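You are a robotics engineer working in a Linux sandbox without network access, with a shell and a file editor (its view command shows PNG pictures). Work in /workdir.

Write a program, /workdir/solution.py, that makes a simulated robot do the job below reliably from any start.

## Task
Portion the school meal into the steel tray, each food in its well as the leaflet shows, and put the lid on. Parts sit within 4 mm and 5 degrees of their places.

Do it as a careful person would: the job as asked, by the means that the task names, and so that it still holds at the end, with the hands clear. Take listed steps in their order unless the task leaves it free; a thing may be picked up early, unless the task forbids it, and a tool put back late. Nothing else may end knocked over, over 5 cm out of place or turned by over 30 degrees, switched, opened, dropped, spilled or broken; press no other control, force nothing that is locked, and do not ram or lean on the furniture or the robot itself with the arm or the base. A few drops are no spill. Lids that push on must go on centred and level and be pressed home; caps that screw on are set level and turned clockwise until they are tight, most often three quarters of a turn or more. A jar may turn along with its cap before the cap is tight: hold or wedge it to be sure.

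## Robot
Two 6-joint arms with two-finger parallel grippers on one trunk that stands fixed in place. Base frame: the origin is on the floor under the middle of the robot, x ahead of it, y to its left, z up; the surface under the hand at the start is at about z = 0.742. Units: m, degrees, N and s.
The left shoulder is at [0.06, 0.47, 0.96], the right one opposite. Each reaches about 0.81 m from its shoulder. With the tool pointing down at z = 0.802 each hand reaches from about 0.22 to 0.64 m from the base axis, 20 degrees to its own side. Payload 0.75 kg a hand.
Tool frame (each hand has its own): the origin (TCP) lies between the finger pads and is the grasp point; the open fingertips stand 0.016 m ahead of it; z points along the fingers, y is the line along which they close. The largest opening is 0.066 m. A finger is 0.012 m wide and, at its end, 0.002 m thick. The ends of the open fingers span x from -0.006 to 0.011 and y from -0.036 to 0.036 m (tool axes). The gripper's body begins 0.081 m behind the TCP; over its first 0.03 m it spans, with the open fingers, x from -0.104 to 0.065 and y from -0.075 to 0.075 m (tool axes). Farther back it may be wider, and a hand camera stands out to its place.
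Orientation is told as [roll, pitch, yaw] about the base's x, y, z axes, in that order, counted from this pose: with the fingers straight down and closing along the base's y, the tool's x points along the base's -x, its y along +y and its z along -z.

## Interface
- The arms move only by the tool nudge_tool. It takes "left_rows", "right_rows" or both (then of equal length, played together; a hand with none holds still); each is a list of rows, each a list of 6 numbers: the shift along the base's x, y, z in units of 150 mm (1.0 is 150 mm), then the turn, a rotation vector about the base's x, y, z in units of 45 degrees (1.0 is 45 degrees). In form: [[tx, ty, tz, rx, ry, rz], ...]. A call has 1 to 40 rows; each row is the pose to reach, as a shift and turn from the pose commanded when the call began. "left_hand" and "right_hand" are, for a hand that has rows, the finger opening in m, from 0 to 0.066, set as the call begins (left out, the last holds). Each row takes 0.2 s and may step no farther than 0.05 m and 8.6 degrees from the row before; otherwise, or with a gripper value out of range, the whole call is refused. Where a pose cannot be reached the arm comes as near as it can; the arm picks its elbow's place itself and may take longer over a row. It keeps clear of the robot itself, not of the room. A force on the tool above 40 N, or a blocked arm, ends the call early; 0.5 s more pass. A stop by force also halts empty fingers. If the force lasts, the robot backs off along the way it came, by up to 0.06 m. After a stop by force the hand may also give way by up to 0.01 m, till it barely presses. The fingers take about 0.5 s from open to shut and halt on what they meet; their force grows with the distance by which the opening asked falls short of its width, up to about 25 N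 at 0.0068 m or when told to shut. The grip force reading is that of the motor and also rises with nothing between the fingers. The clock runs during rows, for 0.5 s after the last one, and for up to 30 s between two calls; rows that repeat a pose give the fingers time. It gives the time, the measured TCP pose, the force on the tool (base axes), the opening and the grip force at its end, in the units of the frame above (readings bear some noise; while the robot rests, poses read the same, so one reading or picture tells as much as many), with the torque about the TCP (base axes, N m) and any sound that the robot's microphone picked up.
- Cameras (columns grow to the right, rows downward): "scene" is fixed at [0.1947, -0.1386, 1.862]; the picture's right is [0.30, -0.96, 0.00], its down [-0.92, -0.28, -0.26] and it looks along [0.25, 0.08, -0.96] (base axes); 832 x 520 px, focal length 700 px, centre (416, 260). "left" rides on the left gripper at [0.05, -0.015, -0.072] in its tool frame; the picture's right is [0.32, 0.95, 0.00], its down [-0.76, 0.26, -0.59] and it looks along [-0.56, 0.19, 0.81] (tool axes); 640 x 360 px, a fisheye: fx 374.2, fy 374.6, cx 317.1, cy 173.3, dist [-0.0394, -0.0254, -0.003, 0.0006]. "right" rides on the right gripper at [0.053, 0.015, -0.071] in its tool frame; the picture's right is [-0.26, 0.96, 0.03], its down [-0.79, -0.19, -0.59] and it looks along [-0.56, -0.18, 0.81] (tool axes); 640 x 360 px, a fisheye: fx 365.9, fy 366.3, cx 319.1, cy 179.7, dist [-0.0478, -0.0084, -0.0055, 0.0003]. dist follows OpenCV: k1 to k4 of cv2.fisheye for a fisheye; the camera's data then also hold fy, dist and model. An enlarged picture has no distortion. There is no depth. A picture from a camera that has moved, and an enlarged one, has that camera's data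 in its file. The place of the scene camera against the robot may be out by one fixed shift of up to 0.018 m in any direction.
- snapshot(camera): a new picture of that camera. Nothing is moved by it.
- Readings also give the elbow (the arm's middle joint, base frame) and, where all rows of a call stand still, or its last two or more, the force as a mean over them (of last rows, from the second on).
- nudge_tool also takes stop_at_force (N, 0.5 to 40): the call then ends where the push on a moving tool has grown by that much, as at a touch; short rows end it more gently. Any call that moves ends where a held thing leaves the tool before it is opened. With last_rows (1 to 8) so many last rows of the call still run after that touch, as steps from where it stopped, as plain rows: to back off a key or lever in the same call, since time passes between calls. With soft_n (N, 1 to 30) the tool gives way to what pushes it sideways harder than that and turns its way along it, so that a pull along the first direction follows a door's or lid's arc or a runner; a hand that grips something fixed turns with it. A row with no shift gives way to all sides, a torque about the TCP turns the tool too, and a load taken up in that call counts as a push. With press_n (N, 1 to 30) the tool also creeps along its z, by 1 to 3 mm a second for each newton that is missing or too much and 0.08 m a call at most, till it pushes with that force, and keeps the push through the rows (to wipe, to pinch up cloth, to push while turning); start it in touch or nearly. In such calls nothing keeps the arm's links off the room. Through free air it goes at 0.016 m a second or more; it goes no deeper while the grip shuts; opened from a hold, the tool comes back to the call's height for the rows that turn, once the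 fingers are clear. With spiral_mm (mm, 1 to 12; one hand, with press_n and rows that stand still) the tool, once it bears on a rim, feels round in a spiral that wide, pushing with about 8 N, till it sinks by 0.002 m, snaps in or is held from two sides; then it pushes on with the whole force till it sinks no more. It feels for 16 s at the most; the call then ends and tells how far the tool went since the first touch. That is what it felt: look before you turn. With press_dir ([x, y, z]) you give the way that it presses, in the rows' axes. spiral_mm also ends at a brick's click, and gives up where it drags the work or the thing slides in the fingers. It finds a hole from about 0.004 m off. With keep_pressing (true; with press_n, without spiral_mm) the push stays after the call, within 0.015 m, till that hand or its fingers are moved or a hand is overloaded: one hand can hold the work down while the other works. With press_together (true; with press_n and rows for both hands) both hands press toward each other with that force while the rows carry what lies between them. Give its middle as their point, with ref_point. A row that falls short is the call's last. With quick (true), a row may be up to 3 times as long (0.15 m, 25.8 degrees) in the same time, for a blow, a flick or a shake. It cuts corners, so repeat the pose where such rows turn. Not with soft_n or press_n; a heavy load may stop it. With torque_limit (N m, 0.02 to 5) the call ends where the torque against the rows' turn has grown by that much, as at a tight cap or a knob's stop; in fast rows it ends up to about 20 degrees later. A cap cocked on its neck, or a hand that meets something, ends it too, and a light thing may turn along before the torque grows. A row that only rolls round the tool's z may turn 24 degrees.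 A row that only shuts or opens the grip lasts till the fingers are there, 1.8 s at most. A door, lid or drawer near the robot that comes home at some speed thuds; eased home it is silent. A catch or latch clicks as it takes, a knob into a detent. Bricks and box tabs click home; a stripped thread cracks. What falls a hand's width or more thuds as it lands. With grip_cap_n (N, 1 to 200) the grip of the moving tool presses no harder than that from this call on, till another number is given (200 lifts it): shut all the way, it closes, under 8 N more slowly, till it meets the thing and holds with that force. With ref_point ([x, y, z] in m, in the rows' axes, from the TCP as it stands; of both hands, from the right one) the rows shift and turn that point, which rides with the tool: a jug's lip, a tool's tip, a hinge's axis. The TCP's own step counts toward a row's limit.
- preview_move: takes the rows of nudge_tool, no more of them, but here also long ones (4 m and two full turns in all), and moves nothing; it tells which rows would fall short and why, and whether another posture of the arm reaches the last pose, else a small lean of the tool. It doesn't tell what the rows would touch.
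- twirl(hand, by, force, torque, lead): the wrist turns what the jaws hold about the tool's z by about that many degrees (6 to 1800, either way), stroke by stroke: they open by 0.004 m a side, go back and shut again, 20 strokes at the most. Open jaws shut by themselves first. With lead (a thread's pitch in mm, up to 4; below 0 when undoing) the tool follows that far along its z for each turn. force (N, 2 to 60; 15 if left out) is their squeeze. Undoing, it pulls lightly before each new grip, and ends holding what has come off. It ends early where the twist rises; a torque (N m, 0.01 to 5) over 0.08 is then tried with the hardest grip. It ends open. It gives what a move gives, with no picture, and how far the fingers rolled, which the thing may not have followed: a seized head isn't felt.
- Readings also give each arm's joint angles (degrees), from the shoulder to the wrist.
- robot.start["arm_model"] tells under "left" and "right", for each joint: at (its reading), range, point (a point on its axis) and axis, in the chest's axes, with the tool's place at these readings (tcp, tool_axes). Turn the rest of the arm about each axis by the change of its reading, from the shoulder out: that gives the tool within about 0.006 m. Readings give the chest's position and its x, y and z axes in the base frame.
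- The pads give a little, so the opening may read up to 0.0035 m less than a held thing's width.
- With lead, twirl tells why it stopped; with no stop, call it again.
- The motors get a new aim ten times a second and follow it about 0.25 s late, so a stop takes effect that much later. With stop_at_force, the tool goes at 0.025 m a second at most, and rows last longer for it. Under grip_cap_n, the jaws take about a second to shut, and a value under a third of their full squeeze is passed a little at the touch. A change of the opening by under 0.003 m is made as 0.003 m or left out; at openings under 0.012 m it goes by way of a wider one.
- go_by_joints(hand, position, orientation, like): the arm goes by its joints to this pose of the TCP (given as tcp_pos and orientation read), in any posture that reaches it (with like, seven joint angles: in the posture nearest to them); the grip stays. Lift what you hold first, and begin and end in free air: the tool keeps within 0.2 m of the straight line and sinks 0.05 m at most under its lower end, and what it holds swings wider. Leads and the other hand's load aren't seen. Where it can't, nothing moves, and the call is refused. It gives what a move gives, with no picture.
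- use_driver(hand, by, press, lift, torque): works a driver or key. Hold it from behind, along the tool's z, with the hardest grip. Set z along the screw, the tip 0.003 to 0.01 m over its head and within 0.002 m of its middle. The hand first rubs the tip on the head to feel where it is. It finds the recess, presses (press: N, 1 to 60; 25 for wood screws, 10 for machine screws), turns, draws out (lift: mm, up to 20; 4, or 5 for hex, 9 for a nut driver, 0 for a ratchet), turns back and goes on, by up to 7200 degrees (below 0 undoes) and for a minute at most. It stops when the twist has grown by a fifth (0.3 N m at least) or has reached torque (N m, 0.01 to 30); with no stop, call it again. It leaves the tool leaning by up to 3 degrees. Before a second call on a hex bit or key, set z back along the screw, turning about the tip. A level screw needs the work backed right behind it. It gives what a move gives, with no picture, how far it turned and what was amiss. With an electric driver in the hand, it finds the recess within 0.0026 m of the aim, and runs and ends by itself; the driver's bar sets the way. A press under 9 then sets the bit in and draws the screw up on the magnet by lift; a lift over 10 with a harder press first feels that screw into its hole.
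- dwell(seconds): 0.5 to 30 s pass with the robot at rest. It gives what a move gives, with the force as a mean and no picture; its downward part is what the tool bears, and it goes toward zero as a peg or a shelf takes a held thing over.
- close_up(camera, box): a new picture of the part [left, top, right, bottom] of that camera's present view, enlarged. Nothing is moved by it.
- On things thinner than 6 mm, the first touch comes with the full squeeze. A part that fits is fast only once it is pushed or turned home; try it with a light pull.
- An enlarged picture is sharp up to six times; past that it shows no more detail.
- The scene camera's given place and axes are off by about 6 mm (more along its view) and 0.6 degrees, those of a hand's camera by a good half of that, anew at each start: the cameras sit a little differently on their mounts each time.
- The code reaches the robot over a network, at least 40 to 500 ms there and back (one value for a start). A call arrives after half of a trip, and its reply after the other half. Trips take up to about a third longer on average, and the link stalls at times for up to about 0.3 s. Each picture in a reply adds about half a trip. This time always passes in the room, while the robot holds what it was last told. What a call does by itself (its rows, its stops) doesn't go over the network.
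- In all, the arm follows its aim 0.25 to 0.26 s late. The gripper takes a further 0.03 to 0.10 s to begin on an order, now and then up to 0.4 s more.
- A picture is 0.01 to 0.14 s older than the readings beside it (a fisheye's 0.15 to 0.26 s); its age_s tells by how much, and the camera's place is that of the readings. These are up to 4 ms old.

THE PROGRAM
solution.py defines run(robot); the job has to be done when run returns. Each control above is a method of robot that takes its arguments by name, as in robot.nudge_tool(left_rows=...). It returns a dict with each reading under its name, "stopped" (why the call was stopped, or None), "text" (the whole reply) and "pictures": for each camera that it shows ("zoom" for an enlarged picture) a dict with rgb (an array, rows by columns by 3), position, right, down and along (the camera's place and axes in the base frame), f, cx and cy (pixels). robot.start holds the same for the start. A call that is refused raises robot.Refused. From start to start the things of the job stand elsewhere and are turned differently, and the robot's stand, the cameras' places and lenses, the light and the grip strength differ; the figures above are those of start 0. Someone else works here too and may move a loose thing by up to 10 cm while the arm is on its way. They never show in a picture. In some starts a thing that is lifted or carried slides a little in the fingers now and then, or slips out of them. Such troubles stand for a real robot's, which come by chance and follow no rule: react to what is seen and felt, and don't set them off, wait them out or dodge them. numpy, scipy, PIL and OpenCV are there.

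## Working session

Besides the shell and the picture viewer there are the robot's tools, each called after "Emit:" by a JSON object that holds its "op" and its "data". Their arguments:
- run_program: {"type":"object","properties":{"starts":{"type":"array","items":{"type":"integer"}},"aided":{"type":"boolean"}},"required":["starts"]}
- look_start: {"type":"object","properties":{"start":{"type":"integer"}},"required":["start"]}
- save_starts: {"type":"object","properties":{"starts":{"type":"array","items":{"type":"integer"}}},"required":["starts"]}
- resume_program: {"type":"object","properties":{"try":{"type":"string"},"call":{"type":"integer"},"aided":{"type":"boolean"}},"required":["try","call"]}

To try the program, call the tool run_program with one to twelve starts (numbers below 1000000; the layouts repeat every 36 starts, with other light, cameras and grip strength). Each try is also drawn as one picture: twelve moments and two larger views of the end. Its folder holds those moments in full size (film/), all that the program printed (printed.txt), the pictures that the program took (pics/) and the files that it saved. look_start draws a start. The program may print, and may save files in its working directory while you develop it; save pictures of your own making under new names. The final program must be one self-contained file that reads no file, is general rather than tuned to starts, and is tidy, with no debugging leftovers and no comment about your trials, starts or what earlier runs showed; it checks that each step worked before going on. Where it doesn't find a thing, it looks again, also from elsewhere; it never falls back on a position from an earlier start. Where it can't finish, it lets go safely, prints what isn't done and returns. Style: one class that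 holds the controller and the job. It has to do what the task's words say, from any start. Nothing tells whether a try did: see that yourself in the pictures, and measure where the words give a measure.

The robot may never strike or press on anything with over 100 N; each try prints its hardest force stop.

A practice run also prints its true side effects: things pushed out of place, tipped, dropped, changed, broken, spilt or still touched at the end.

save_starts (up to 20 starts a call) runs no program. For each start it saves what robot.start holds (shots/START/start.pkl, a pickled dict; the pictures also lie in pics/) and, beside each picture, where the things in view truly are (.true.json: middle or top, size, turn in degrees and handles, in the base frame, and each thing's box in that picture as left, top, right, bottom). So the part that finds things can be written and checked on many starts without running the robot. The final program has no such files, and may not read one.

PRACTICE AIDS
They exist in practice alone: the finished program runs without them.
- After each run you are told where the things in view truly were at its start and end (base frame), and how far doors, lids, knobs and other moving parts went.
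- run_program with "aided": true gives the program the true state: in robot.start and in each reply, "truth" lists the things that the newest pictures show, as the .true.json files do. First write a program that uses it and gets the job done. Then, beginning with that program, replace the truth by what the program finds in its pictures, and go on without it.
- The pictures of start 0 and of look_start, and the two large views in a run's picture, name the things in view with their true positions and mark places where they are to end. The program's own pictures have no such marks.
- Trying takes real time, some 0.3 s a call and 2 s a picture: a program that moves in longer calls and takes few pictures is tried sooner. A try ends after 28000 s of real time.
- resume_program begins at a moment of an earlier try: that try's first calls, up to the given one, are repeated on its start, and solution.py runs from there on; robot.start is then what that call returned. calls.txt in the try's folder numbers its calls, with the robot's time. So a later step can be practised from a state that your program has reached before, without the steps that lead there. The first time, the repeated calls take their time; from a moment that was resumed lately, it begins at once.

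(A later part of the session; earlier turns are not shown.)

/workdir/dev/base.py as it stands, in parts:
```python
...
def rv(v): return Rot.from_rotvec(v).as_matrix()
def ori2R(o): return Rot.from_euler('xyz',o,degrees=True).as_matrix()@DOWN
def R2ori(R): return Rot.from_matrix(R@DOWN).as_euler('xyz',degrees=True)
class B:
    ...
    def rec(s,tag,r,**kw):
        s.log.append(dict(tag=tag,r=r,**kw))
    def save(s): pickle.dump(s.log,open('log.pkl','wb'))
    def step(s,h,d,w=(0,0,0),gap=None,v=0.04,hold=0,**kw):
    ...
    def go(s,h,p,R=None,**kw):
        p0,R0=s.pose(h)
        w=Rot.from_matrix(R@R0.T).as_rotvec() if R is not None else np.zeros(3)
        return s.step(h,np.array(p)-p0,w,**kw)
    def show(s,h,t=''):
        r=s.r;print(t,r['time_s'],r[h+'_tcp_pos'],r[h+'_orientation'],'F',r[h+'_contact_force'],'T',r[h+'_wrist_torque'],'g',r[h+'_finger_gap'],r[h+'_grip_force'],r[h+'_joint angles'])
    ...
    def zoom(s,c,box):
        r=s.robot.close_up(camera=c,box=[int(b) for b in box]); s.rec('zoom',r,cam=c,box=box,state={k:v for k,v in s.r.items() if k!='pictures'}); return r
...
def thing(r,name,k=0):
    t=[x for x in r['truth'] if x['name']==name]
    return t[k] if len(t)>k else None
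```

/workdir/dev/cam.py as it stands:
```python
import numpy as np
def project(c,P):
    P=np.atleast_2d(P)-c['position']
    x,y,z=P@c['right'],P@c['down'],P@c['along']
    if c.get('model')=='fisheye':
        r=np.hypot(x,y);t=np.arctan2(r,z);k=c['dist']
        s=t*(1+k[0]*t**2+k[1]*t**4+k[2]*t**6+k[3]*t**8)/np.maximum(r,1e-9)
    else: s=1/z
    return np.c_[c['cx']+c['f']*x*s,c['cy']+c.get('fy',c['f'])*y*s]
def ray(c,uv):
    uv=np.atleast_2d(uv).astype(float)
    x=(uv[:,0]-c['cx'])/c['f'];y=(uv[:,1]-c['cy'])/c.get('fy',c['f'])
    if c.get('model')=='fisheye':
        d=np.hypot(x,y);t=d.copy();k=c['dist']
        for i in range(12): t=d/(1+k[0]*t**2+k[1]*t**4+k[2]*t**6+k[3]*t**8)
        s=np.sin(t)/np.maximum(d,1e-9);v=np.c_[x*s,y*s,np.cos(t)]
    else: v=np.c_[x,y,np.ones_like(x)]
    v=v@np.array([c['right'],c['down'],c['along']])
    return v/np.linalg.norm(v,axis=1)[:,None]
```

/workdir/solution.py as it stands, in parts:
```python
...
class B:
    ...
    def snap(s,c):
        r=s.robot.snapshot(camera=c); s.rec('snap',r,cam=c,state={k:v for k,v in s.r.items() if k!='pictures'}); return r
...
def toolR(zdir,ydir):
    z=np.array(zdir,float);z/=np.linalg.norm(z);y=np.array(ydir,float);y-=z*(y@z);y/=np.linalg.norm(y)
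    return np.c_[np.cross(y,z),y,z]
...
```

```bash
cd /workdir; cat > dev/kin.py <<'E'
def Rz(a): return rv([0,0,a])
def Ry(a): return rv([0,a,0])
def Rx(a): return rv([a,0,0])
L1,A1,L2,L3=np.hypot(.3,.06),np.arctan2(.06,.3),0.3,0.1997
T0=np.array([[0,0,1.],[0,1,0],[-1,0,0]])
def shoulder(h): return np.array([0.06,0.47 if h=='left' else -0.47,0.96])
def fk(h,q):
    m=-1 if h=='left' else 1
    a,b,_,c,d,e,f=np.radians(q);a,d,f=a*m,d*m,f*m
    R=Rz(a);el=shoulder(h)+R@Ry(b+A1)@[0,0,L1]
    R=R@Ry(b+c-np.pi/2);w=el+R@[L2,0,0]
    R=R@Rx(d)@Ry(e)@Rx(f)@T0
    return w+R[:,2]*L3,R
def ik(h,p,R,flip=False):
    m=-1 if h=='left' else 1
    w=np.array(p)-R[:,2]*L3-shoulder(h);D=np.linalg.norm(w)
    if D>L1+L2-1e-4: return None
    a=np.arctan2(w[1],w[0])
    b=np.arctan2(np.hypot(w[0],w[1]),w[2])-np.arccos((L1**2+D**2-L2**2)/(2*L1*D))-A1
    c=np.arccos((D**2-L1**2-L2**2)/(2*L1*L2))+A1
    M=(Rz(a)@Ry(b+c-np.pi/2)).T@R@T0.T
    d,e,f=Rot.from_matrix(M).as_euler('XYX')
    if flip: d,e,f=d-np.pi*np.sign(d),-e,f-np.pi*np.sign(f)
    return np.degrees([a*m,b,0,c,d*m,e,f*m])
def jgo(b,h,p,R,flip=None):
    qs=[ik(h,p,R,f) for f in((False,True) if flip is None else (flip,))]
    q=min(qs,key=lambda q:abs(q[4]))
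    b.r=b.robot.go_by_joints(hand=h,position=[float(x) for x in p],orientation=[float(x) for x in R2ori(R)],like=[float(x) for x in q]);b.rec('joints',b.r)
    if b.r['stopped']:print('STOP',b.r['stopped'])
def mount(st,h):
    c=st['pictures'][h];R=ori2R(st[h+'_orientation'])
    return R.T@(c['position']-st[h+'_tcp_pos']),R.T@np.c_[c['right'],c['down'],c['along']]
def campose(st,h,pos,look):
    t,M=mount(st,h)
    z=np.array(look)-pos;z/=np.linalg.norm(z);x=np.cross([0,0,1],z);x/=np.linalg.norm(x)
    R=np.c_[x,np.cross(z,x),z]@M.T;R=Rot.from_matrix(R).as_matrix()
    return np.array(pos)-R@t,R
E
cat > dev/e2.py <<'E'
def run(robot):
    b=B(robot);st=robot.start
    for name,sx,sy in(('school meal tray lid',-1,-1),('school meal tray',1,-1)):
        t=thing(st,name);A=Rz(np.radians(t['yaw']));c=np.array(t['centre']);c[2]=t['foot_top_z'][1]-0.007
        k=c+A@[sx*t['size'][0]/2,sy*t['size'][1]/2,0]
        d=A[:,0] if 'lid' in name else A[:,1]
        for i,dz in enumerate((0.12,0.05,0.0)):
            p,R=campose(st,'right',k-d*(0.13 if dz<.1 else .07)+[0,0,dz],k)
            if i==0: b.go('right',p+[0,0,0.05],R)
            jgo(b,'right',p,R); b.show('right')
            b.zoom('right',[220,80,420,280])
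        b.step('right',[0,0,0.15])
    b.save()
E
cat dev/base.py dev/kin.py dev/e2.py > solution.py; cat dev/base.py dev/kin.py dev/cam.py > dev/lib.py; python3 - <<'E'
import sys;sys.path.insert(0,'dev')
from lib import *
np.set_printoptions(precision=4,suppress=True)
for s in range(4):
  st=pickle.load(open(f'shots/{s}/start.pkl','rb'))
  for h in('left','right'):
    m=st['arm_model'][h];p,R=fk(h,m['at']);print(p-m['tcp'],np.abs(R-np.array(m['tool_axes'])).max(),np.abs(R-np.array(m['tool_axes']).T).max(),np.abs(R-ori2R(st[h+'_orientation'])).max(),ik(h,p,R)-m['at'],mount(st,h)[0],mount(st,h)[1][:,2])
print(fk('right',[-20.9, 7.0, 0.0, 147.5, 89.9, 9.6, -109.2])[0],R2ori(fk('right',[-20.9, 7.0, 0.0, 147.5, 89.9, 9.6, -109.2])[1]))
E
```

```text
[ 0.0003 -0.0002  0.96  ] 0.04242132126874529 0.0008213212687452898 0.0008172057677818477 [ 0.  0.  0. -0.  0.  0.  0.] [ 0.0506 -0.0153 -0.0719] [-0.5585  0.1859  0.8084]
[0.0001 0.0003 0.9599] 0.01939904088349188 0.0009149581957103173 0.0014725053851179452 [ 0.  0.  0. -0. -0.  0. -0.] [ 0.0538  0.0148 -0.0708] [-0.5578 -0.1798  0.8103]
[ 0.0003 -0.0003  0.9599] 0.03323171260298188 0.0007744936486882717 0.0012865476222475927 [ 0.  0.  0.  0.  0. -0.  0.] [ 0.0502 -0.0108 -0.0736] [-0.5686  0.0956  0.817 ]
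[0.0002 0.0003 0.96  ] 0.02907029171543904 0.00079661889081794 0.0009928955839222358 [ 0. -0.  0.  0.  0.  0. -0.] [ 0.0553  0.0135 -0.0704] [-0.6208 -0.0929  0.7785]
[ 0.0002 -0.0003  0.96  ] 0.033008656645212686 0.0008086566452126832 0.0014605831690090495 [ 0. -0.  0.  0. -0. -0. -0.] [ 0.054  -0.0208 -0.0712] [-0.5745  0.1541  0.8039]
[0.0002 0.0003 0.9599] 0.030307852536703726 0.0008078525367037244 0.0013247474648325694 [ 0.  0.  0. -0.  0.  0.  0.] [ 0.0523  0.0132 -0.0682] [-0.6445 -0.1201  0.7551]
[ 0.0002 -0.0003  0.9598] 0.03279810136910938 0.0008981013691093769 0.0011907840572887018 [ 0.  0.  0. -0.  0.  0.  0.] [ 0.0522 -0.0136 -0.0725] [-0.5831  0.2214  0.7816]
[0.0002 0.0003 0.96  ] 0.03456977589547737 0.0009125965918130251 0.0014834737187141632 [ 0. -0.  0.  0.  0.  0.  0.] [ 0.0462  0.0105 -0.069 ] [-0.5853 -0.1951  0.7869]
[ 0.3615 -0.5495  0.8019] [ -0.0084 -27.1179   0.579 ]
```

Emit:
{"op": "run_program", "data": {"starts": [2], "aided": true}}

```text
start 2: the program ran to its end; ended at 23 s after 16 calls; force stops 0; side effects: none; picture: runs/006_start2/film.png
truly, at the start (base frame, m): school meal tray middle [0.593, -0.12, 0.768], turned -64.0 degrees; rice round middle [0.362, 0.231, 0.769], turned -65.0 degrees; rice round middle [0.351, 0.123, 0.769], turned -179.0 degrees; rice round middle [0.377, 0.051, 0.769], turned -37.0 degrees; tempeh block middle [0.437, 0.239, 0.759], turned -47.0 degrees; tempeh block middle [0.449, 0.168, 0.759], turned 152.0 degrees; fried drumstick middle [0.589, 0.154, 0.765], turned 119.0 degrees; corn cob piece middle [0.492, 0.113, 0.768], turned 27.0 degrees; watermelon piece middle [0.527, 0.262, 0.762], turned 177.0 degrees; school meal tray lid middle [0.741, -0.439, 0.799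], turned -24.0 degrees; serving pan middle [0.468, 0.173, 0.758], turned -73.0 degrees
truly, at the end (base frame, m): school meal tray middle [0.593, -0.12, 0.768], turned -64.0 degrees; rice round middle [0.362, 0.231, 0.769], turned -65.0 degrees; rice round middle [0.351, 0.123, 0.769], turned -179.0 degrees; rice round middle [0.377, 0.051, 0.769], turned -37.0 degrees; tempeh block middle [0.437, 0.239, 0.759], turned -47.0 degrees; tempeh block middle [0.449, 0.168, 0.759], turned 152.0 degrees; fried drumstick middle [0.589, 0.154, 0.765], turned 119.0 degrees; corn cob piece middle [0.492, 0.113, 0.768], turned 27.0 degrees; watermelon piece middle [0.527, 0.262, 0.762], turned 177.0 degrees; school meal tray lid middle [0.741, -0.439, 0.799], turned -24.0 degrees; serving pan middle [0.468, 0.173, 0.758], turned -73.0 degrees; lid stand middle [0.744, -0.419, 0.772], turned -40.0 degrees
 4.4 [0.5568, -0.5195, 0.839] [1.5, 11.1, -12.9] F [0.3, 0.8, 3.1] T [0.06, 0.05, -0.03] g 0.066 0.0 [-6.8, 44.6, 0.0, 64.2, 2.7, 82.1, 5.5]
 6.6 [0.5343, -0.5107, 0.8005] [-7.3, -25.2, -11.3] F [6.3, 0.1, -4.2] T [-0.06, 0.03, -0.07] g 0.066 0.0 [0.1, 27.5, 0.0, 109.4, -32.1, 22.9, 40.5]
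 9.3 [0.5452, -0.5133, 0.7918] [-13.3, -47.1, -7.4] F [0.7, -0.8, 1.6] T [0.04, 0.01, 0.04] g 0.066 0.1 [3.3, 30.9, 0.0, 120.1, 54.8, -26.0, -44.1]
 17.2 [0.4833, -0.2906, 0.8183] [2.0, 11.9, 37.8] F [-7.7, -3.4, 1.5] T [0.06, -0.06, 0.04] g 0.066 0.1 [23.4, 39.4, 0.0, 78.5, -1.0, 74.1, -13.9]
 19.5 [0.4639, -0.2952, 0.7857] [-6.4, -25.5, 39.3] F [4.6, 1.5, -4.5] T [0.02, 0.05, 0.03] g 0.066 0.1 [23.1, 24.3, 0.0, 120.2, 4.2, 9.4, -18.8]
 21.3 [0.4741, -0.2888, 0.7761] [-12.8, -47.1, 42.9] F [2.0, 1.2, 2.0] T [-0.02, 0.1, -0.02] g 0.066 0.0 [22.6, 29.7, 0.0, 130.3, -5.0, -28.4, -9.4]
```

```bash
cd /workdir; cat > tile.py <<'E'
import sys,cv2,numpy as np
# tile.py cols height files...
cols,H=int(sys.argv[1]),int(sys.argv[2]);fs=sys.argv[3:];rot='-r' in fs;fs=[f for f in fs if f!='-r']
ims=[]
for f in fs:
    i=cv2.imread(f)
    if rot and i.shape[1]!=832:i=i[::-1,::-1]
    i=cv2.resize(i,(i.shape[1]*H//i.shape[0],H),interpolation=cv2.INTER_AREA)
    cv2.putText(i,f.split('/')[-1][:-4],(4,14),0,.5,(0,255,255),1);ims.append(i)
rows=[np.hstack(ims[i:i+cols]) for i in range(0,len(ims),cols)]
W=max(r.shape[1] for r in rows)
cv2.imwrite('v/a.png',np.vstack([np.pad(r,((0,0),(0,W-r.shape[1]),(0,0))) for r in rows]))
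E
python3 tile.py 3 560 -r runs/006_start2/pics/*zoom.png
```

```text
(no output)
```

View /workdir/v/a.png

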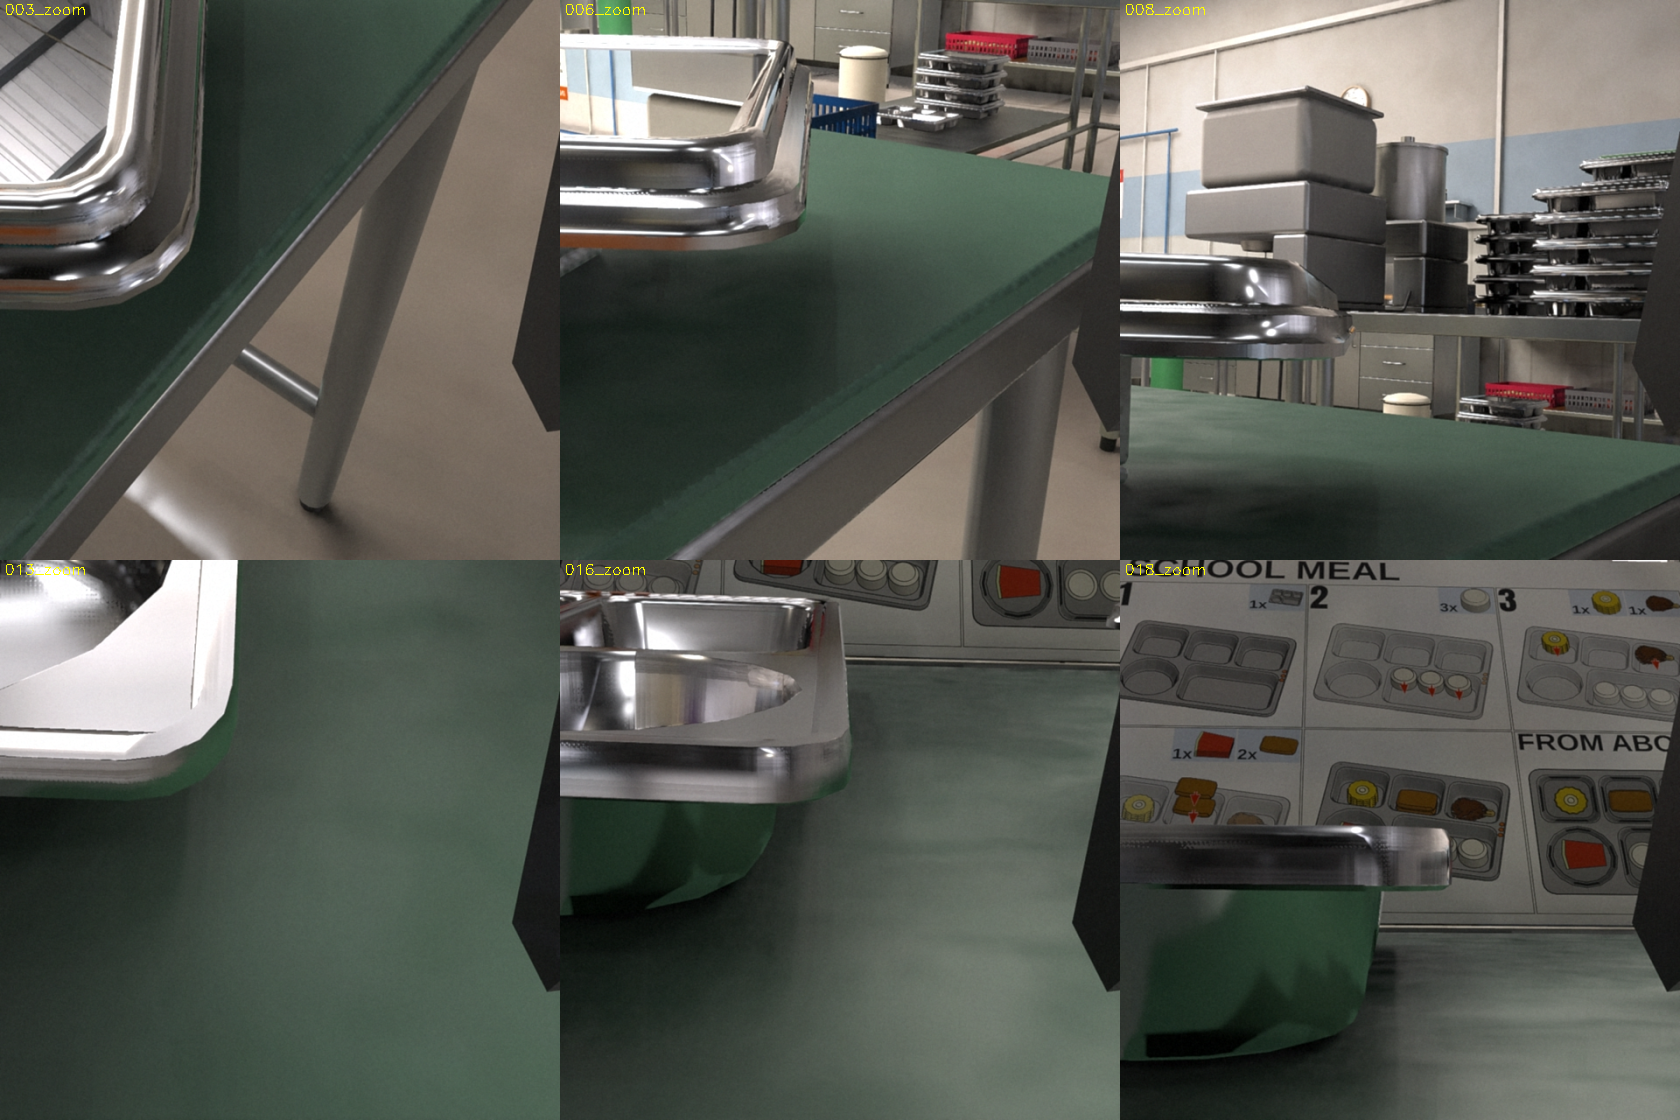

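```bash
cd /workdir; cat > dev/e3.py <<'E'
def lid(b,t=''):
    x=thing(b.r,'school meal tray lid');r=b.r;h='right'
    print(t,r[h+'_tcp_pos'],r[h+'_orientation'],'F',r[h+'_contact_force'],'T',r[h+'_wrist_torque'],'g',r[h+'_finger_gap'],r[h+'_grip_force'],'|',x and (x['centre'],x['yaw'],x['tilt'],x['foot_top_z']))
def run(robot):
    b=B(robot);st=robot.start
    t=thing(st,'school meal tray lid');A=Rz(np.radians(t['yaw']));c=np.array(t['centre']);c[2]=t['foot_top_z'][1]
    g=c-A[:,0]*(t['size'][0]/2-0.009)
    R=toolR([0,0,-1],A[:,0])
    b.go('right',g+[0,0,0.08],R,gap=0.03);b.go('right',g+[0,0,0.03],R);b.go('right',g+[0,0,0.025],R)
    b.snap('right');b.snap('scene')
    for i in range(14):
        b.step('right',[0,0,-0.002]);lid(b)
        x=thing(b.r,'school meal tray lid')
        if x['foot_top_z'][1]>t['foot_top_z'][1]+0.0015:break
    b.zoom('right',[220,40,420,240]);b.snap('scene')
    b.step('right',[0,0,0],gap=0,hold=3);lid(b,'shut')
    b.zoom('right',[220,40,420,240]);b.snap('scene')
    for i in range(6):
        b.step('right',[0,0,0.01]);lid(b)
    b.zoom('right',[220,40,420,240]);b.snap('right');b.snap('scene')
    b.r=robot.dwell(seconds=10);lid(b)
    b.save()
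E
cat dev/lib.py dev/e3.py > solution.py
```

```text
(no output)
```

Emit:
{"op": "run_program", "data": {"starts": [18], "aided": true}}

```text
start 18: the program ran to its end; ended at 36 s after 34 calls; force stops 1, the hardest at 51 N; side effects: none; picture: runs/007_start18/film.png
truly, at the start (base frame, m): school meal tray middle [0.519, -0.24, 0.753], turned 25.0 degrees; rice round middle [0.423, 0.163, 0.752], turned 67.0 degrees; rice round middle [0.427, 0.067, 0.752], turned -153.0 degrees; rice round middle [0.427, 0.006, 0.752], turned -115.0 degrees; tempeh block middle [0.505, 0.198, 0.742], turned -87.0 degrees; tempeh block middle [0.515, 0.096, 0.742], turned 124.0 degrees; fried drumstick middle [0.591, 0.18, 0.749], turned -106.0 degrees; corn cob piece middle [0.543, 0.018, 0.751], turned -87.0 degrees; watermelon piece middle [0.623, 0.072, 0.746], turned -54.0 degrees; school meal tray lid middle [0.538, -0.594, 0.785], turned 10.0 degrees; serving pan middle [0.52, 0.107, 0.74], turned -77.0 degrees
truly, at the end (base frame, m): school meal tray middle [0.519, -0.24, 0.753], turned 25.0 degrees; rice round middle [0.423, 0.163, 0.752], turned 67.0 degrees; rice round middle [0.427, 0.067, 0.752], turned -153.0 degrees; rice round middle [0.427, 0.006, 0.752], turned -115.0 degrees; tempeh block middle [0.505, 0.198, 0.742], turned -87.0 degrees; tempeh block middle [0.515, 0.096, 0.742], turned 124.0 degrees; fried drumstick middle [0.591, 0.18, 0.749], turned -106.0 degrees; corn cob piece middle [0.543, 0.018, 0.751], turned -87.0 degrees; watermelon piece middle [0.623, 0.072, 0.746], turned -54.0 degrees; school meal tray lid middle [0.539, -0.594, 0.785], turned 10.0 degrees; lid stand middle [0.535, -0.586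, 0.757], turned -108.0 degrees; serving pan middle [0.52, 0.107, 0.74], turned -77.0 degrees
] g 0.0295 0.1 | ([0.538, -0.594, 0.785], 10.0, 0, [0.778, 0.793])
 [0.4392, -0.6129, 0.8085] [0.4, 0.0, -80.0] F [-3.3, 1.9, 13.8] T [0.14, 0.02, 0.04] g 0.0294 0.1 | ([0.538, -0.594, 0.785], 10.0, 0, [0.778, 0.793])
 [0.4396, -0.613, 0.8083] [0.5, -0.1, -79.9] F [-3.9, 2.2, 19.1] T [0.25, 0.01, 0.08] g 0.0291 0.1 | ([0.538, -0.594, 0.785], 10.0, 0, [0.778, 0.793])
 [0.4397, -0.6131, 0.8085] [0.6, -0.1, -79.9] F [-4.8, 1.6, 21.8] T [0.29, -0.02, 0.11] g 0.0288 0.0 | ([0.538, -0.594, 0.785], 10.0, 0, [0.778, 0.793])
 [0.4406, -0.6134, 0.8081] [0.8, -0.2, -79.9] F [-5.9, 2.1, 22.6] T [0.28, 0.0, 0.13] g 0.0288 0.1 | ([0.538, -0.594, 0.785], 10.0, 0, [0.778, 0.793])
 [0.4415, -0.6138, 0.808] [1.0, -0.3, -79.9] F [-6.9, 2.7, 27.3] T [0.4, -0.05, 0.12] g 0.0287 0.1 | ([0.538, -0.594, 0.785], 10.0, 0, [0.778, 0.793])
 [0.4416, -0.6139, 0.808] [1.1, -0.4, -79.9] F [-8.2, 3.4, 28.6] T [0.46, -0.07, 0.2] g 0.0287 0.1 | ([0.538, -0.594, 0.785], 10.0, 0, [0.778, 0.793])
 [0.4424, -0.614, 0.8081] [1.3, -0.5, -79.9] F [-10.3, 3.9, 30.5] T [0.46, -0.05, 0.24] g 0.0286 0.0 | ([0.538, -0.594, 0.785], 10.0, 0, [0.778, 0.793])
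STOP stopped in row 1 (right hand): the force on the tool passed its limit at 51 N (the readings are from after the stop); the commanded pose is now the measured one
shut [0.4404, -0.6165, 0.809] [1.0, -0.7, -80.4] F [-1.0, 1.6, 3.3] T [-0.01, 0.02, 0.05] g 0.0 0.0 | ([0.539, -0.594, 0.785], 10.0, 0, [0.778, 0.793])
 [0.4367, -0.6152, 0.8107] [0.1, -0.2, -80.4] F [0.6, 0.0, -3.4] T [0.0, -0.08, 0.02] g 0.0 0.0 | ([0.539, -0.594, 0.785], 10.0, 0, [0.778, 0.793])
 [0.4367, -0.6153, 0.8206] [-0.1, -0.1, -80.4] F [0.5, 0.4, -3.0] T [-0.01, -0.07, -0.01] g 0.0 0.1 | ([0.539, -0.594, 0.785], 10.0, 0, [0.778, 0.793])
 [0.4368, -0.6155, 0.83] [-0.1, -0.1, -80.4] F [-0.1, 0.4, -4.2] T [-0.06, -0.07, -0.01] g 0.0 0.0 | ([0.539, -0.594, 0.785], 10.0, 0, [0.778, 0.793])
 [0.4371, -0.6155, 0.8406] [-0.1, -0.2, -80.4] F [0.7, 0.2, -3.1] T [-0.03, -0.08, -0.01] g 0.0 0.1 | ([0.539, -0.594, 0.785], 10.0, 0, [0.778, 0.793])
 [0.437, -0.6157, 0.851] [-0.1, -0.1, -80.4] F [1.1, -0.4, -3.4] T [-0.03, -0.09, 0.02] g 0.0 0.0 | ([0.539, -0.594, 0.785], 10.0, 0, [0.778, 0.793])
 [0.4366, -0.6157, 0.86] [-0.1, -0.1, -80.4] F [-0.4, 0.4, -3.2] T [-0.08, -0.1, 0.0] g 0.0 0.1 | ([0.539, -0.594, 0.785], 10.0, 0, [0.778, 0.793])
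 [0.4366, -0.6157, 0.8601] [-0.1, -0.1, -80.4] F [-0.4, -0.5, -3.7] T [-0.07, -0.09, 0.03] g 0.0 0.0 | ([0.539, -0.594, 0.785], 10.0, 0, [0.778, 0.793])
```

```bash
cd /workdir; head -8 runs/007_start18/printed.txt | cut -c1-120; python3 tile.py 3 420 -r $(ls runs/007_start18/pics/*{zoom,right}.png | sort | tail -n +2 | head -3)
```

```text
 [0.4387, -0.6123, 0.8156] [0.0, 0.2, -80.1] F [1.1, 0.2, 1.7] T [0.0, 0.11, 0.01] g 0.03 0.1 | ([0.538, -0.594, 0.785],
 [0.4384, -0.6123, 0.8138] [0.0, 0.2, -80.1] F [2.2, 0.0, 2.5] T [0.02, 0.11, -0.06] g 0.03 0.2 | ([0.538, -0.594, 0.785
 [0.4382, -0.6122, 0.8118] [0.0, 0.2, -80.1] F [0.5, 1.1, 3.0] T [0.02, 0.1, -0.03] g 0.03 0.2 | ([0.538, -0.594, 0.785]
 [0.4382, -0.6122, 0.8103] [0.0, 0.2, -80.1] F [1.2, -1.3, 1.6] T [-0.01, 0.11, -0.02] g 0.03 0.0 | ([0.538, -0.594, 0.7
 [0.4382, -0.6125, 0.8089] [0.0, 0.2, -80.1] F [0.3, -0.5, 3.6] T [0.05, 0.07, -0.04] g 0.03 0.0 | ([0.538, -0.594, 0.78
 [0.4387, -0.6127, 0.8088] [0.2, 0.1, -80.1] F [-0.9, 0.4, 6.8] T [0.09, 0.07, -0.03] g 0.0297 0.1 | ([0.538, -0.594, 0.
 [0.4391, -0.6129, 0.8086] [0.3, 0.0, -80.1] F [-1.6, 1.1, 11.0] T [0.14, 0.1, 0.03] g 0.0295 0.1 | ([0.538, -0.594, 0.7
 [0.4392, -0.6129, 0.8085] [0.4, 0.0, -80.0] F [-3.3, 1.9, 13.8] T [0.14, 0.02, 0.04] g 0.0294 0.1 | ([0.538, -0.594, 0.
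```

View /workdir/v/a.png

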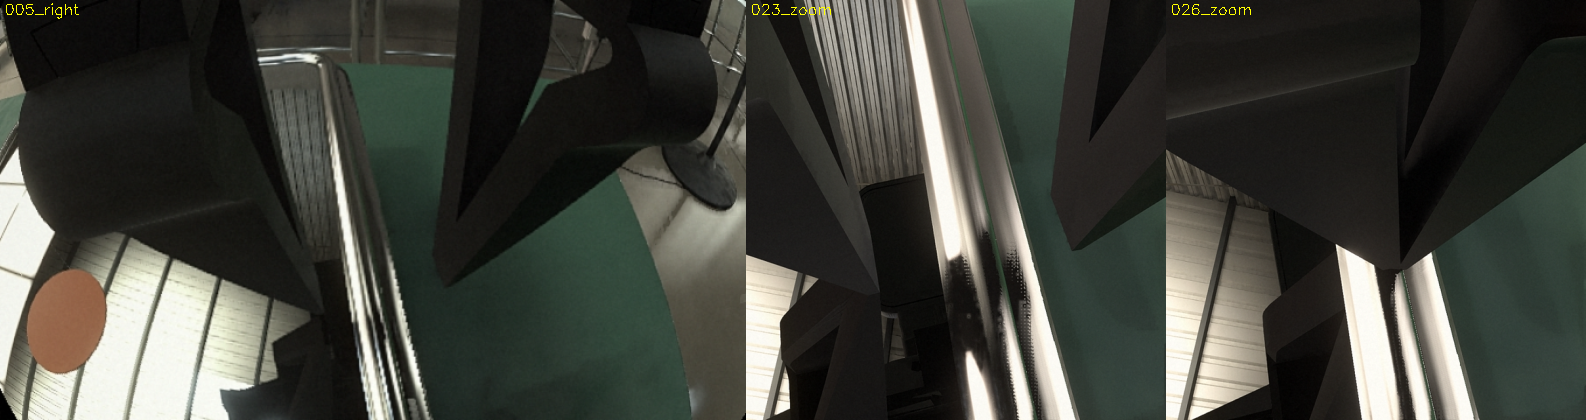

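```bash
cd /workdir
cat > dev/e4.py <<'E'
def lid(b,t='',name='school meal tray lid'):
    x=thing(b.r,name);r=b.r;h='right'
    print(t,r[h+'_tcp_pos'],r[h+'_orientation'],'F',r[h+'_contact_force'],'T',r[h+'_wrist_torque'],'g',r[h+'_finger_gap'],r[h+'_grip_force'],'|',x and (x['centre'],x['yaw'],x['tilt'],x['foot_top_z']))
def run(robot):
    b=B(robot);st=robot.start
    t=thing(st,'school meal tray');A=Rz(np.radians(t['yaw']));c=np.array(t['centre']);c[2]=t['foot_top_z'][1]
    g=c-A[:,0]*0.005
    R=toolR([0,0,-1],-A[:,0] if A[1,0]<0 else A[:,0])
    b.go('right',g+[0,0,0.08],R,gap=0.05);b.go('right',g+[0,0,0.04],R);b.go('right',g+[0,0,0.002],R,stop_at_force=12)
    b.step('right',[0,0,0],gap=0,hold=3);lid(b,'shut',t['name']);b.snap('right')
    b.step('right',[-0.08,0.0,0],v=0.01);lid(b,'drag',t['name'])
    for i in range(5):
        b.step('right',[0,0.0,0],[0,0,-0.14]);lid(b,'turn',t['name'])
    b.step('right',[0,0,0],gap=0.04,hold=2);b.step('right',[0,0,0.15]);b.snap('scene')
    t=thing(st,'school meal tray lid');A=Rz(np.radians(t['yaw']));c=np.array(t['centre']);c[2]=t['foot_top_z'][0]
    d=A[:,0];e=c-d*t['size'][0]/2;up=np.array([0,0,1.])
    th=np.radians(12);R=toolR(d*np.cos(th)-up*np.sin(th),up)
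    tip=R@[0,-0.033,0.016]
    p=e-d*0.03-up*0.012-tip
    jgo(b,'right',p+up*0.08,R);b.go('right',p,R,gap=0.066,stop_at_force=15);b.go('right',p,R);lid(b,'pre');b.show('right');b.snap('right');b.snap('scene')
    b.step('right',d*0.07,v=0.01);lid(b,'in');b.snap('right');b.snap('scene')
    R2=toolR(d,up);b.go('right',e+d*0.024+up*0.04,R2,v=0.005);lid(b,'level')
    b.step('right',[0,0,0],gap=0,hold=4);lid(b,'shut');b.snap('right');b.snap('scene')
    for i in range(4):
        b.step('right',[0,0,0.015]);lid(b)
    b.snap('right');b.snap('scene')
    b.r=robot.dwell(seconds=20);lid(b);print(b.r['right_mean force'])
    b.save()
E
cat dev/lib.py dev/e4.py > solution.py
```

```text
(no output)
```

Emit:
{"op": "run_program", "data": {"starts": [18], "aided": true}}

```text
start 18: the program ran to its end; ended at 58 s after 33 calls; force stops 0; side effects: wj cover is still touched; picture: runs/008_start18/film.png
truly, at the start (base frame, m): school meal tray middle [0.519, -0.24, 0.753], turned 25.0 degrees; rice round middle [0.423, 0.163, 0.752], turned 67.0 degrees; rice round middle [0.427, 0.067, 0.752], turned -153.0 degrees; rice round middle [0.427, 0.006, 0.752], turned -115.0 degrees; tempeh block middle [0.505, 0.198, 0.742], turned -87.0 degrees; tempeh block middle [0.515, 0.096, 0.742], turned 124.0 degrees; fried drumstick middle [0.591, 0.18, 0.749], turned -106.0 degrees; corn cob piece middle [0.543, 0.018, 0.751], turned -87.0 degrees; watermelon piece middle [0.623, 0.072, 0.746], turned -54.0 degrees; school meal tray lid middle [0.538, -0.594, 0.785], turned 10.0 degrees; serving pan middle [0.52, 0.107, 0.74], turned -77.0 degrees
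truly, at the end (base frame, m): school meal tray middle [0.441, -0.246, 0.753], turned -11.0 degrees; rice round middle [0.423, 0.163, 0.752], turned 67.0 degrees; rice round middle [0.427, 0.067, 0.752], turned -153.0 degrees; rice round middle [0.427, 0.006, 0.752], turned -115.0 degrees; tempeh block middle [0.505, 0.198, 0.742], turned -87.0 degrees; tempeh block middle [0.515, 0.096, 0.742], turned 124.0 degrees; fried drumstick middle [0.591, 0.18, 0.749], turned -106.0 degrees; corn cob piece middle [0.543, 0.018, 0.751], turned -87.0 degrees; watermelon piece middle [0.623, 0.072, 0.746], turned -54.0 degrees; school meal tray lid middle [0.564, -0.591, 0.831], turned 10.0 degrees; lid stand middle [0.552, -0.585, 0.757], turned -108.0 degrees; serving pan middle [0.52, 0.107, 0.74], turned -77.0 degrees
, 0.775])
drag [0.439, -0.2465, 0.7749] [0.0, -0.1, -65.5] F [6.0, 1.9, 2.4] T [-0.11, 0.27, 0.1] g 0.0092 31.6 | ([0.447, -0.242, 0.753], 29.0, 0, [0.73, 0.775])
turn [0.4362, -0.2447, 0.7748] [-0.2, -0.2, -72.3] F [5.0, 0.9, 2.0] T [-0.1, 0.04, 0.43] g 0.0094 32.2 | ([0.445, -0.241, 0.753], 23.0, 0, [0.73, 0.775])
turn [0.4351, -0.2446, 0.7748] [0.0, -0.4, -80.1] F [5.6, 2.7, 2.6] T [-0.03, 0.37, 0.43] g 0.0095 32.0 | ([0.444, -0.242, 0.753], 16.0, 0, [0.73, 0.775])
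turn [0.4336, -0.2452, 0.7746] [-0.4, -0.5, -88.6] F [0.0, -1.1, 1.4] T [-0.05, 0.19, 0.19] g 0.0094 31.8 | ([0.442, -0.244, 0.753], 6.0, 0, [0.73, 0.775])
turn [0.4336, -0.2453, 0.7746] [-0.3, -0.6, -96.6] F [0.3, -0.9, 0.6] T [0.1, 0.19, 0.21] g 0.0092 32.1 | ([0.441, -0.245, 0.753], -2.0, 0, [0.73, 0.776])
turn [0.4335, -0.2453, 0.7746] [-0.3, -0.7, -104.9] F [0.1, -0.6, 0.2] T [0.03, 0.24, 0.23] g 0.0092 32.2 | ([0.441, -0.246, 0.753], -11.0, 0, [0.73, 0.776])
pre [0.3909, -0.6195, 0.8012] [78.2, -0.2, -80.1] F [-0.4, 1.6, 4.3] T [0.05, 0.18, -0.05] g 0.0659 0.0 | ([0.538, -0.594, 0.785], 10.0, 0, [0.778, 0.793])
 26.3 [0.3909, -0.6195, 0.8012] [78.2, -0.2, -80.1] F [-0.4, 1.6, 4.3] T [0.05, 0.18, -0.05] g 0.0659 0.0 [-52.9, 42.3, 0.0, 140.8, -62.3, -79.7, 86.9]
in [0.4552, -0.6111, 0.8] [78.3, -0.6, -80.5] F [-6.9, 1.4, 5.7] T [-0.04, -0.01, 0.04] g 0.0658 0.2 | ([0.563, -0.591, 0.785], 10.0, 0, [0.778, 0.793])
level [0.4563, -0.6056, 0.8166] [89.4, 0.7, -79.5] F [-1.8, 1.5, 3.5] T [0.04, 0.15, 0.0] g 0.0659 0.1 | ([0.568, -0.589, 0.79], 9.0, 3, [0.774, 0.805])
shut [0.4564, -0.6055, 0.8168] [89.6, 0.6, -79.5] F [-1.3, 2.0, 2.7] T [0.1, -0.05, -0.05] g 0.0139 32.2 | ([0.57, -0.589, 0.803], 9.0, 10, [0.772, 0.834])
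 [0.4579, -0.607, 0.8272] [89.6, 0.4, -79.4] F [2.8, -0.6, -6.3] T [-0.01, -0.28, -0.06] g 0.0136 32.1 | ([0.571, -0.59, 0.808], 10.0, 13, [0.773, 0.843])
 [0.4581, -0.6074, 0.8427] [89.7, 0.4, -79.4] F [3.2, -1.1, -6.7] T [-0.01, -0.26, -0.06] g 0.0132 32.0 | ([0.569, -0.59, 0.816], 10.0, 17, [0.773, 0.859])
 [0.4587, -0.6072, 0.859] [89.8, 0.2, -79.3] F [3.4, -0.8, -5.0] T [0.02, -0.33, 0.0] g 0.0126 32.2 | ([0.568, -0.59, 0.824], 10.0, 21, [0.772, 0.876])
 [0.4589, -0.608, 0.873] [89.8, 0.3, -79.3] F [3.0, -1.7, -5.9] T [0.04, -0.36, 0.02] g 0.012 31.5 | ([0.564, -0.591, 0.831], 10.0, 25, [0.772, 0.889])
 [0.4588, -0.6079, 0.8732] [89.8, 0.3, -79.3] F [3.4, -1.8, -6.0] T [0.02, -0.33, 0.0] g 0.012 31.7 | ([0.564, -0.591, 0.831], 10.0, 25, [0.772, 0.89])
[3.37, -1.26, -6.05]
```

```bash
cd /workdir; python3 tile.py 3 340 $(ls runs/008_start18/pics/*right.png | tail -n +2) $(ls runs/008_start18/pics/*scene.png | tail -n 1)
```

```text
(no output)
```

View /workdir/v/a.png

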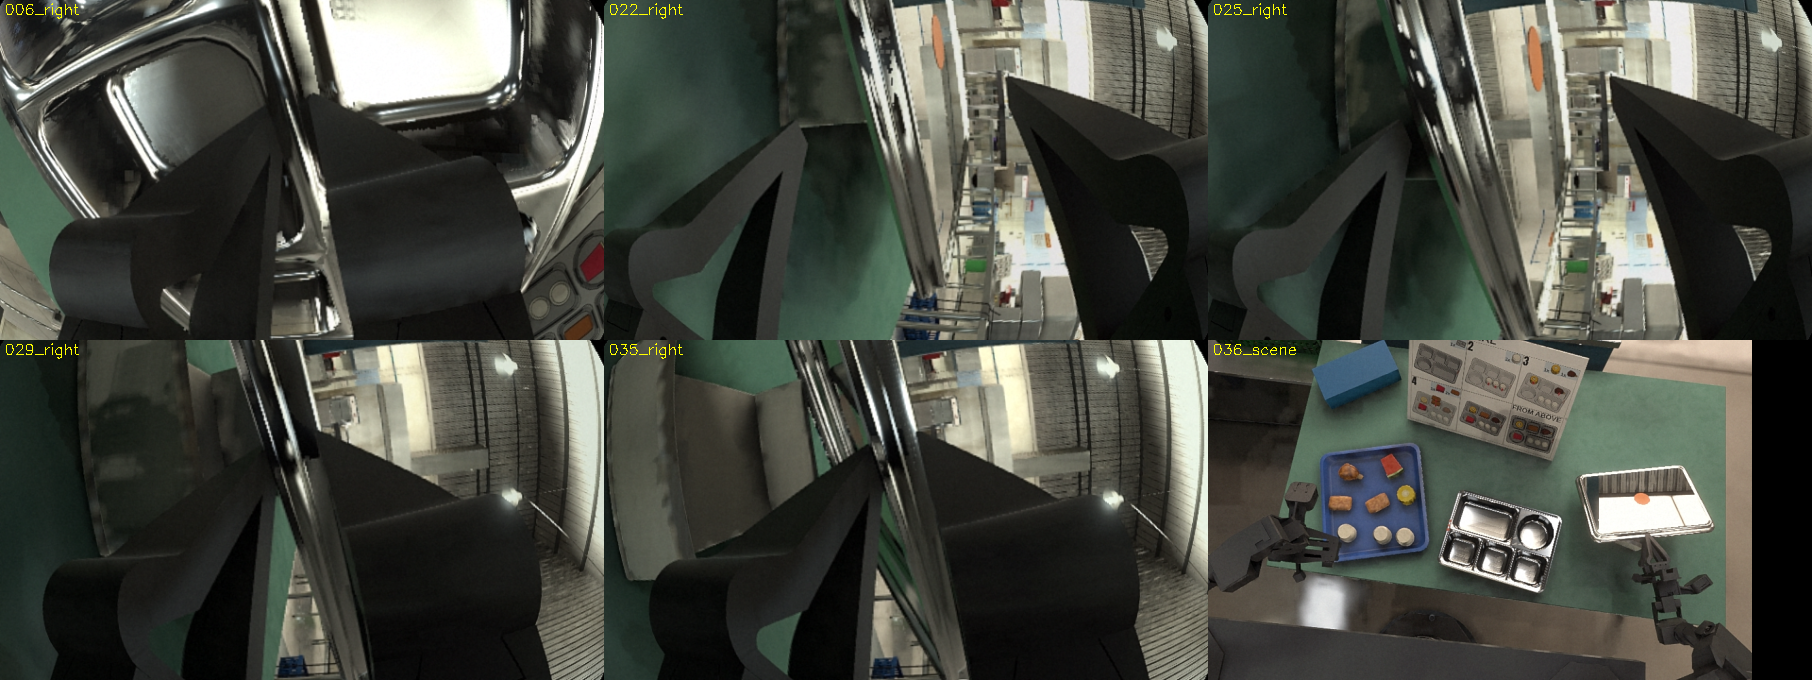

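```bash
cd /workdir
cat > dev/e5.py <<'E'
def lid(b,t='',name='school meal tray lid'):
    x=thing(b.r,name);r=b.r;h='right'
    print(t,r[h+'_tcp_pos'],r[h+'_orientation'],'F',r[h+'_contact_force'],'T',r[h+'_wrist_torque'],'g',r[h+'_finger_gap'],r[h+'_grip_force'],'|',x and (x['centre'],x['yaw'],x['tilt'],x['foot_top_z']))
def run(robot):
    b=B(robot);st=robot.start
    t=thing(st,'school meal tray lid');A=Rz(np.radians(t['yaw']));c=np.array(t['centre']);c[2]=t['foot_top_z'][0]
    k,d=max([(k,A[:,k]*s) for k in(0,1) for s in(1,-1)],key=lambda a:a[1][0])
    e=c-d*t['size'][k]/2;up=np.array([0,0,1.])
    th=np.radians(12);R=toolR(d*np.cos(th)-up*np.sin(th),up)
    tip=R@[0,-0.033,0.016]
    p=e-d*0.03-up*0.012-tip
    jgo(b,'right',p+up*0.08,R);b.go('right',p,R,gap=0.066,stop_at_force=15);b.go('right',p,R)
    b.step('right',d*0.08,v=0.01);lid(b,'in');b.snap('right');b.snap('scene')
    R2=toolR(d,up);b.go('right',e+d*0.034+up*0.04,R2,v=0.005)
    b.step('right',[0,0,0],gap=0,hold=4);lid(b,'shut')
    for i in range(3):
        b.step('right',[0,0,0.03],v=0.01);lid(b)
    b.snap('right');b.snap('scene')
    b.step('right',[0,0,0.0],np.cross(d,up)*0.2)
    b.r=robot.dwell(seconds=20);lid(b);print(b.r['right_mean force'])
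    b.save()
E
cat dev/lib.py dev/e5.py > solution.py
```

```text
(no output)
```

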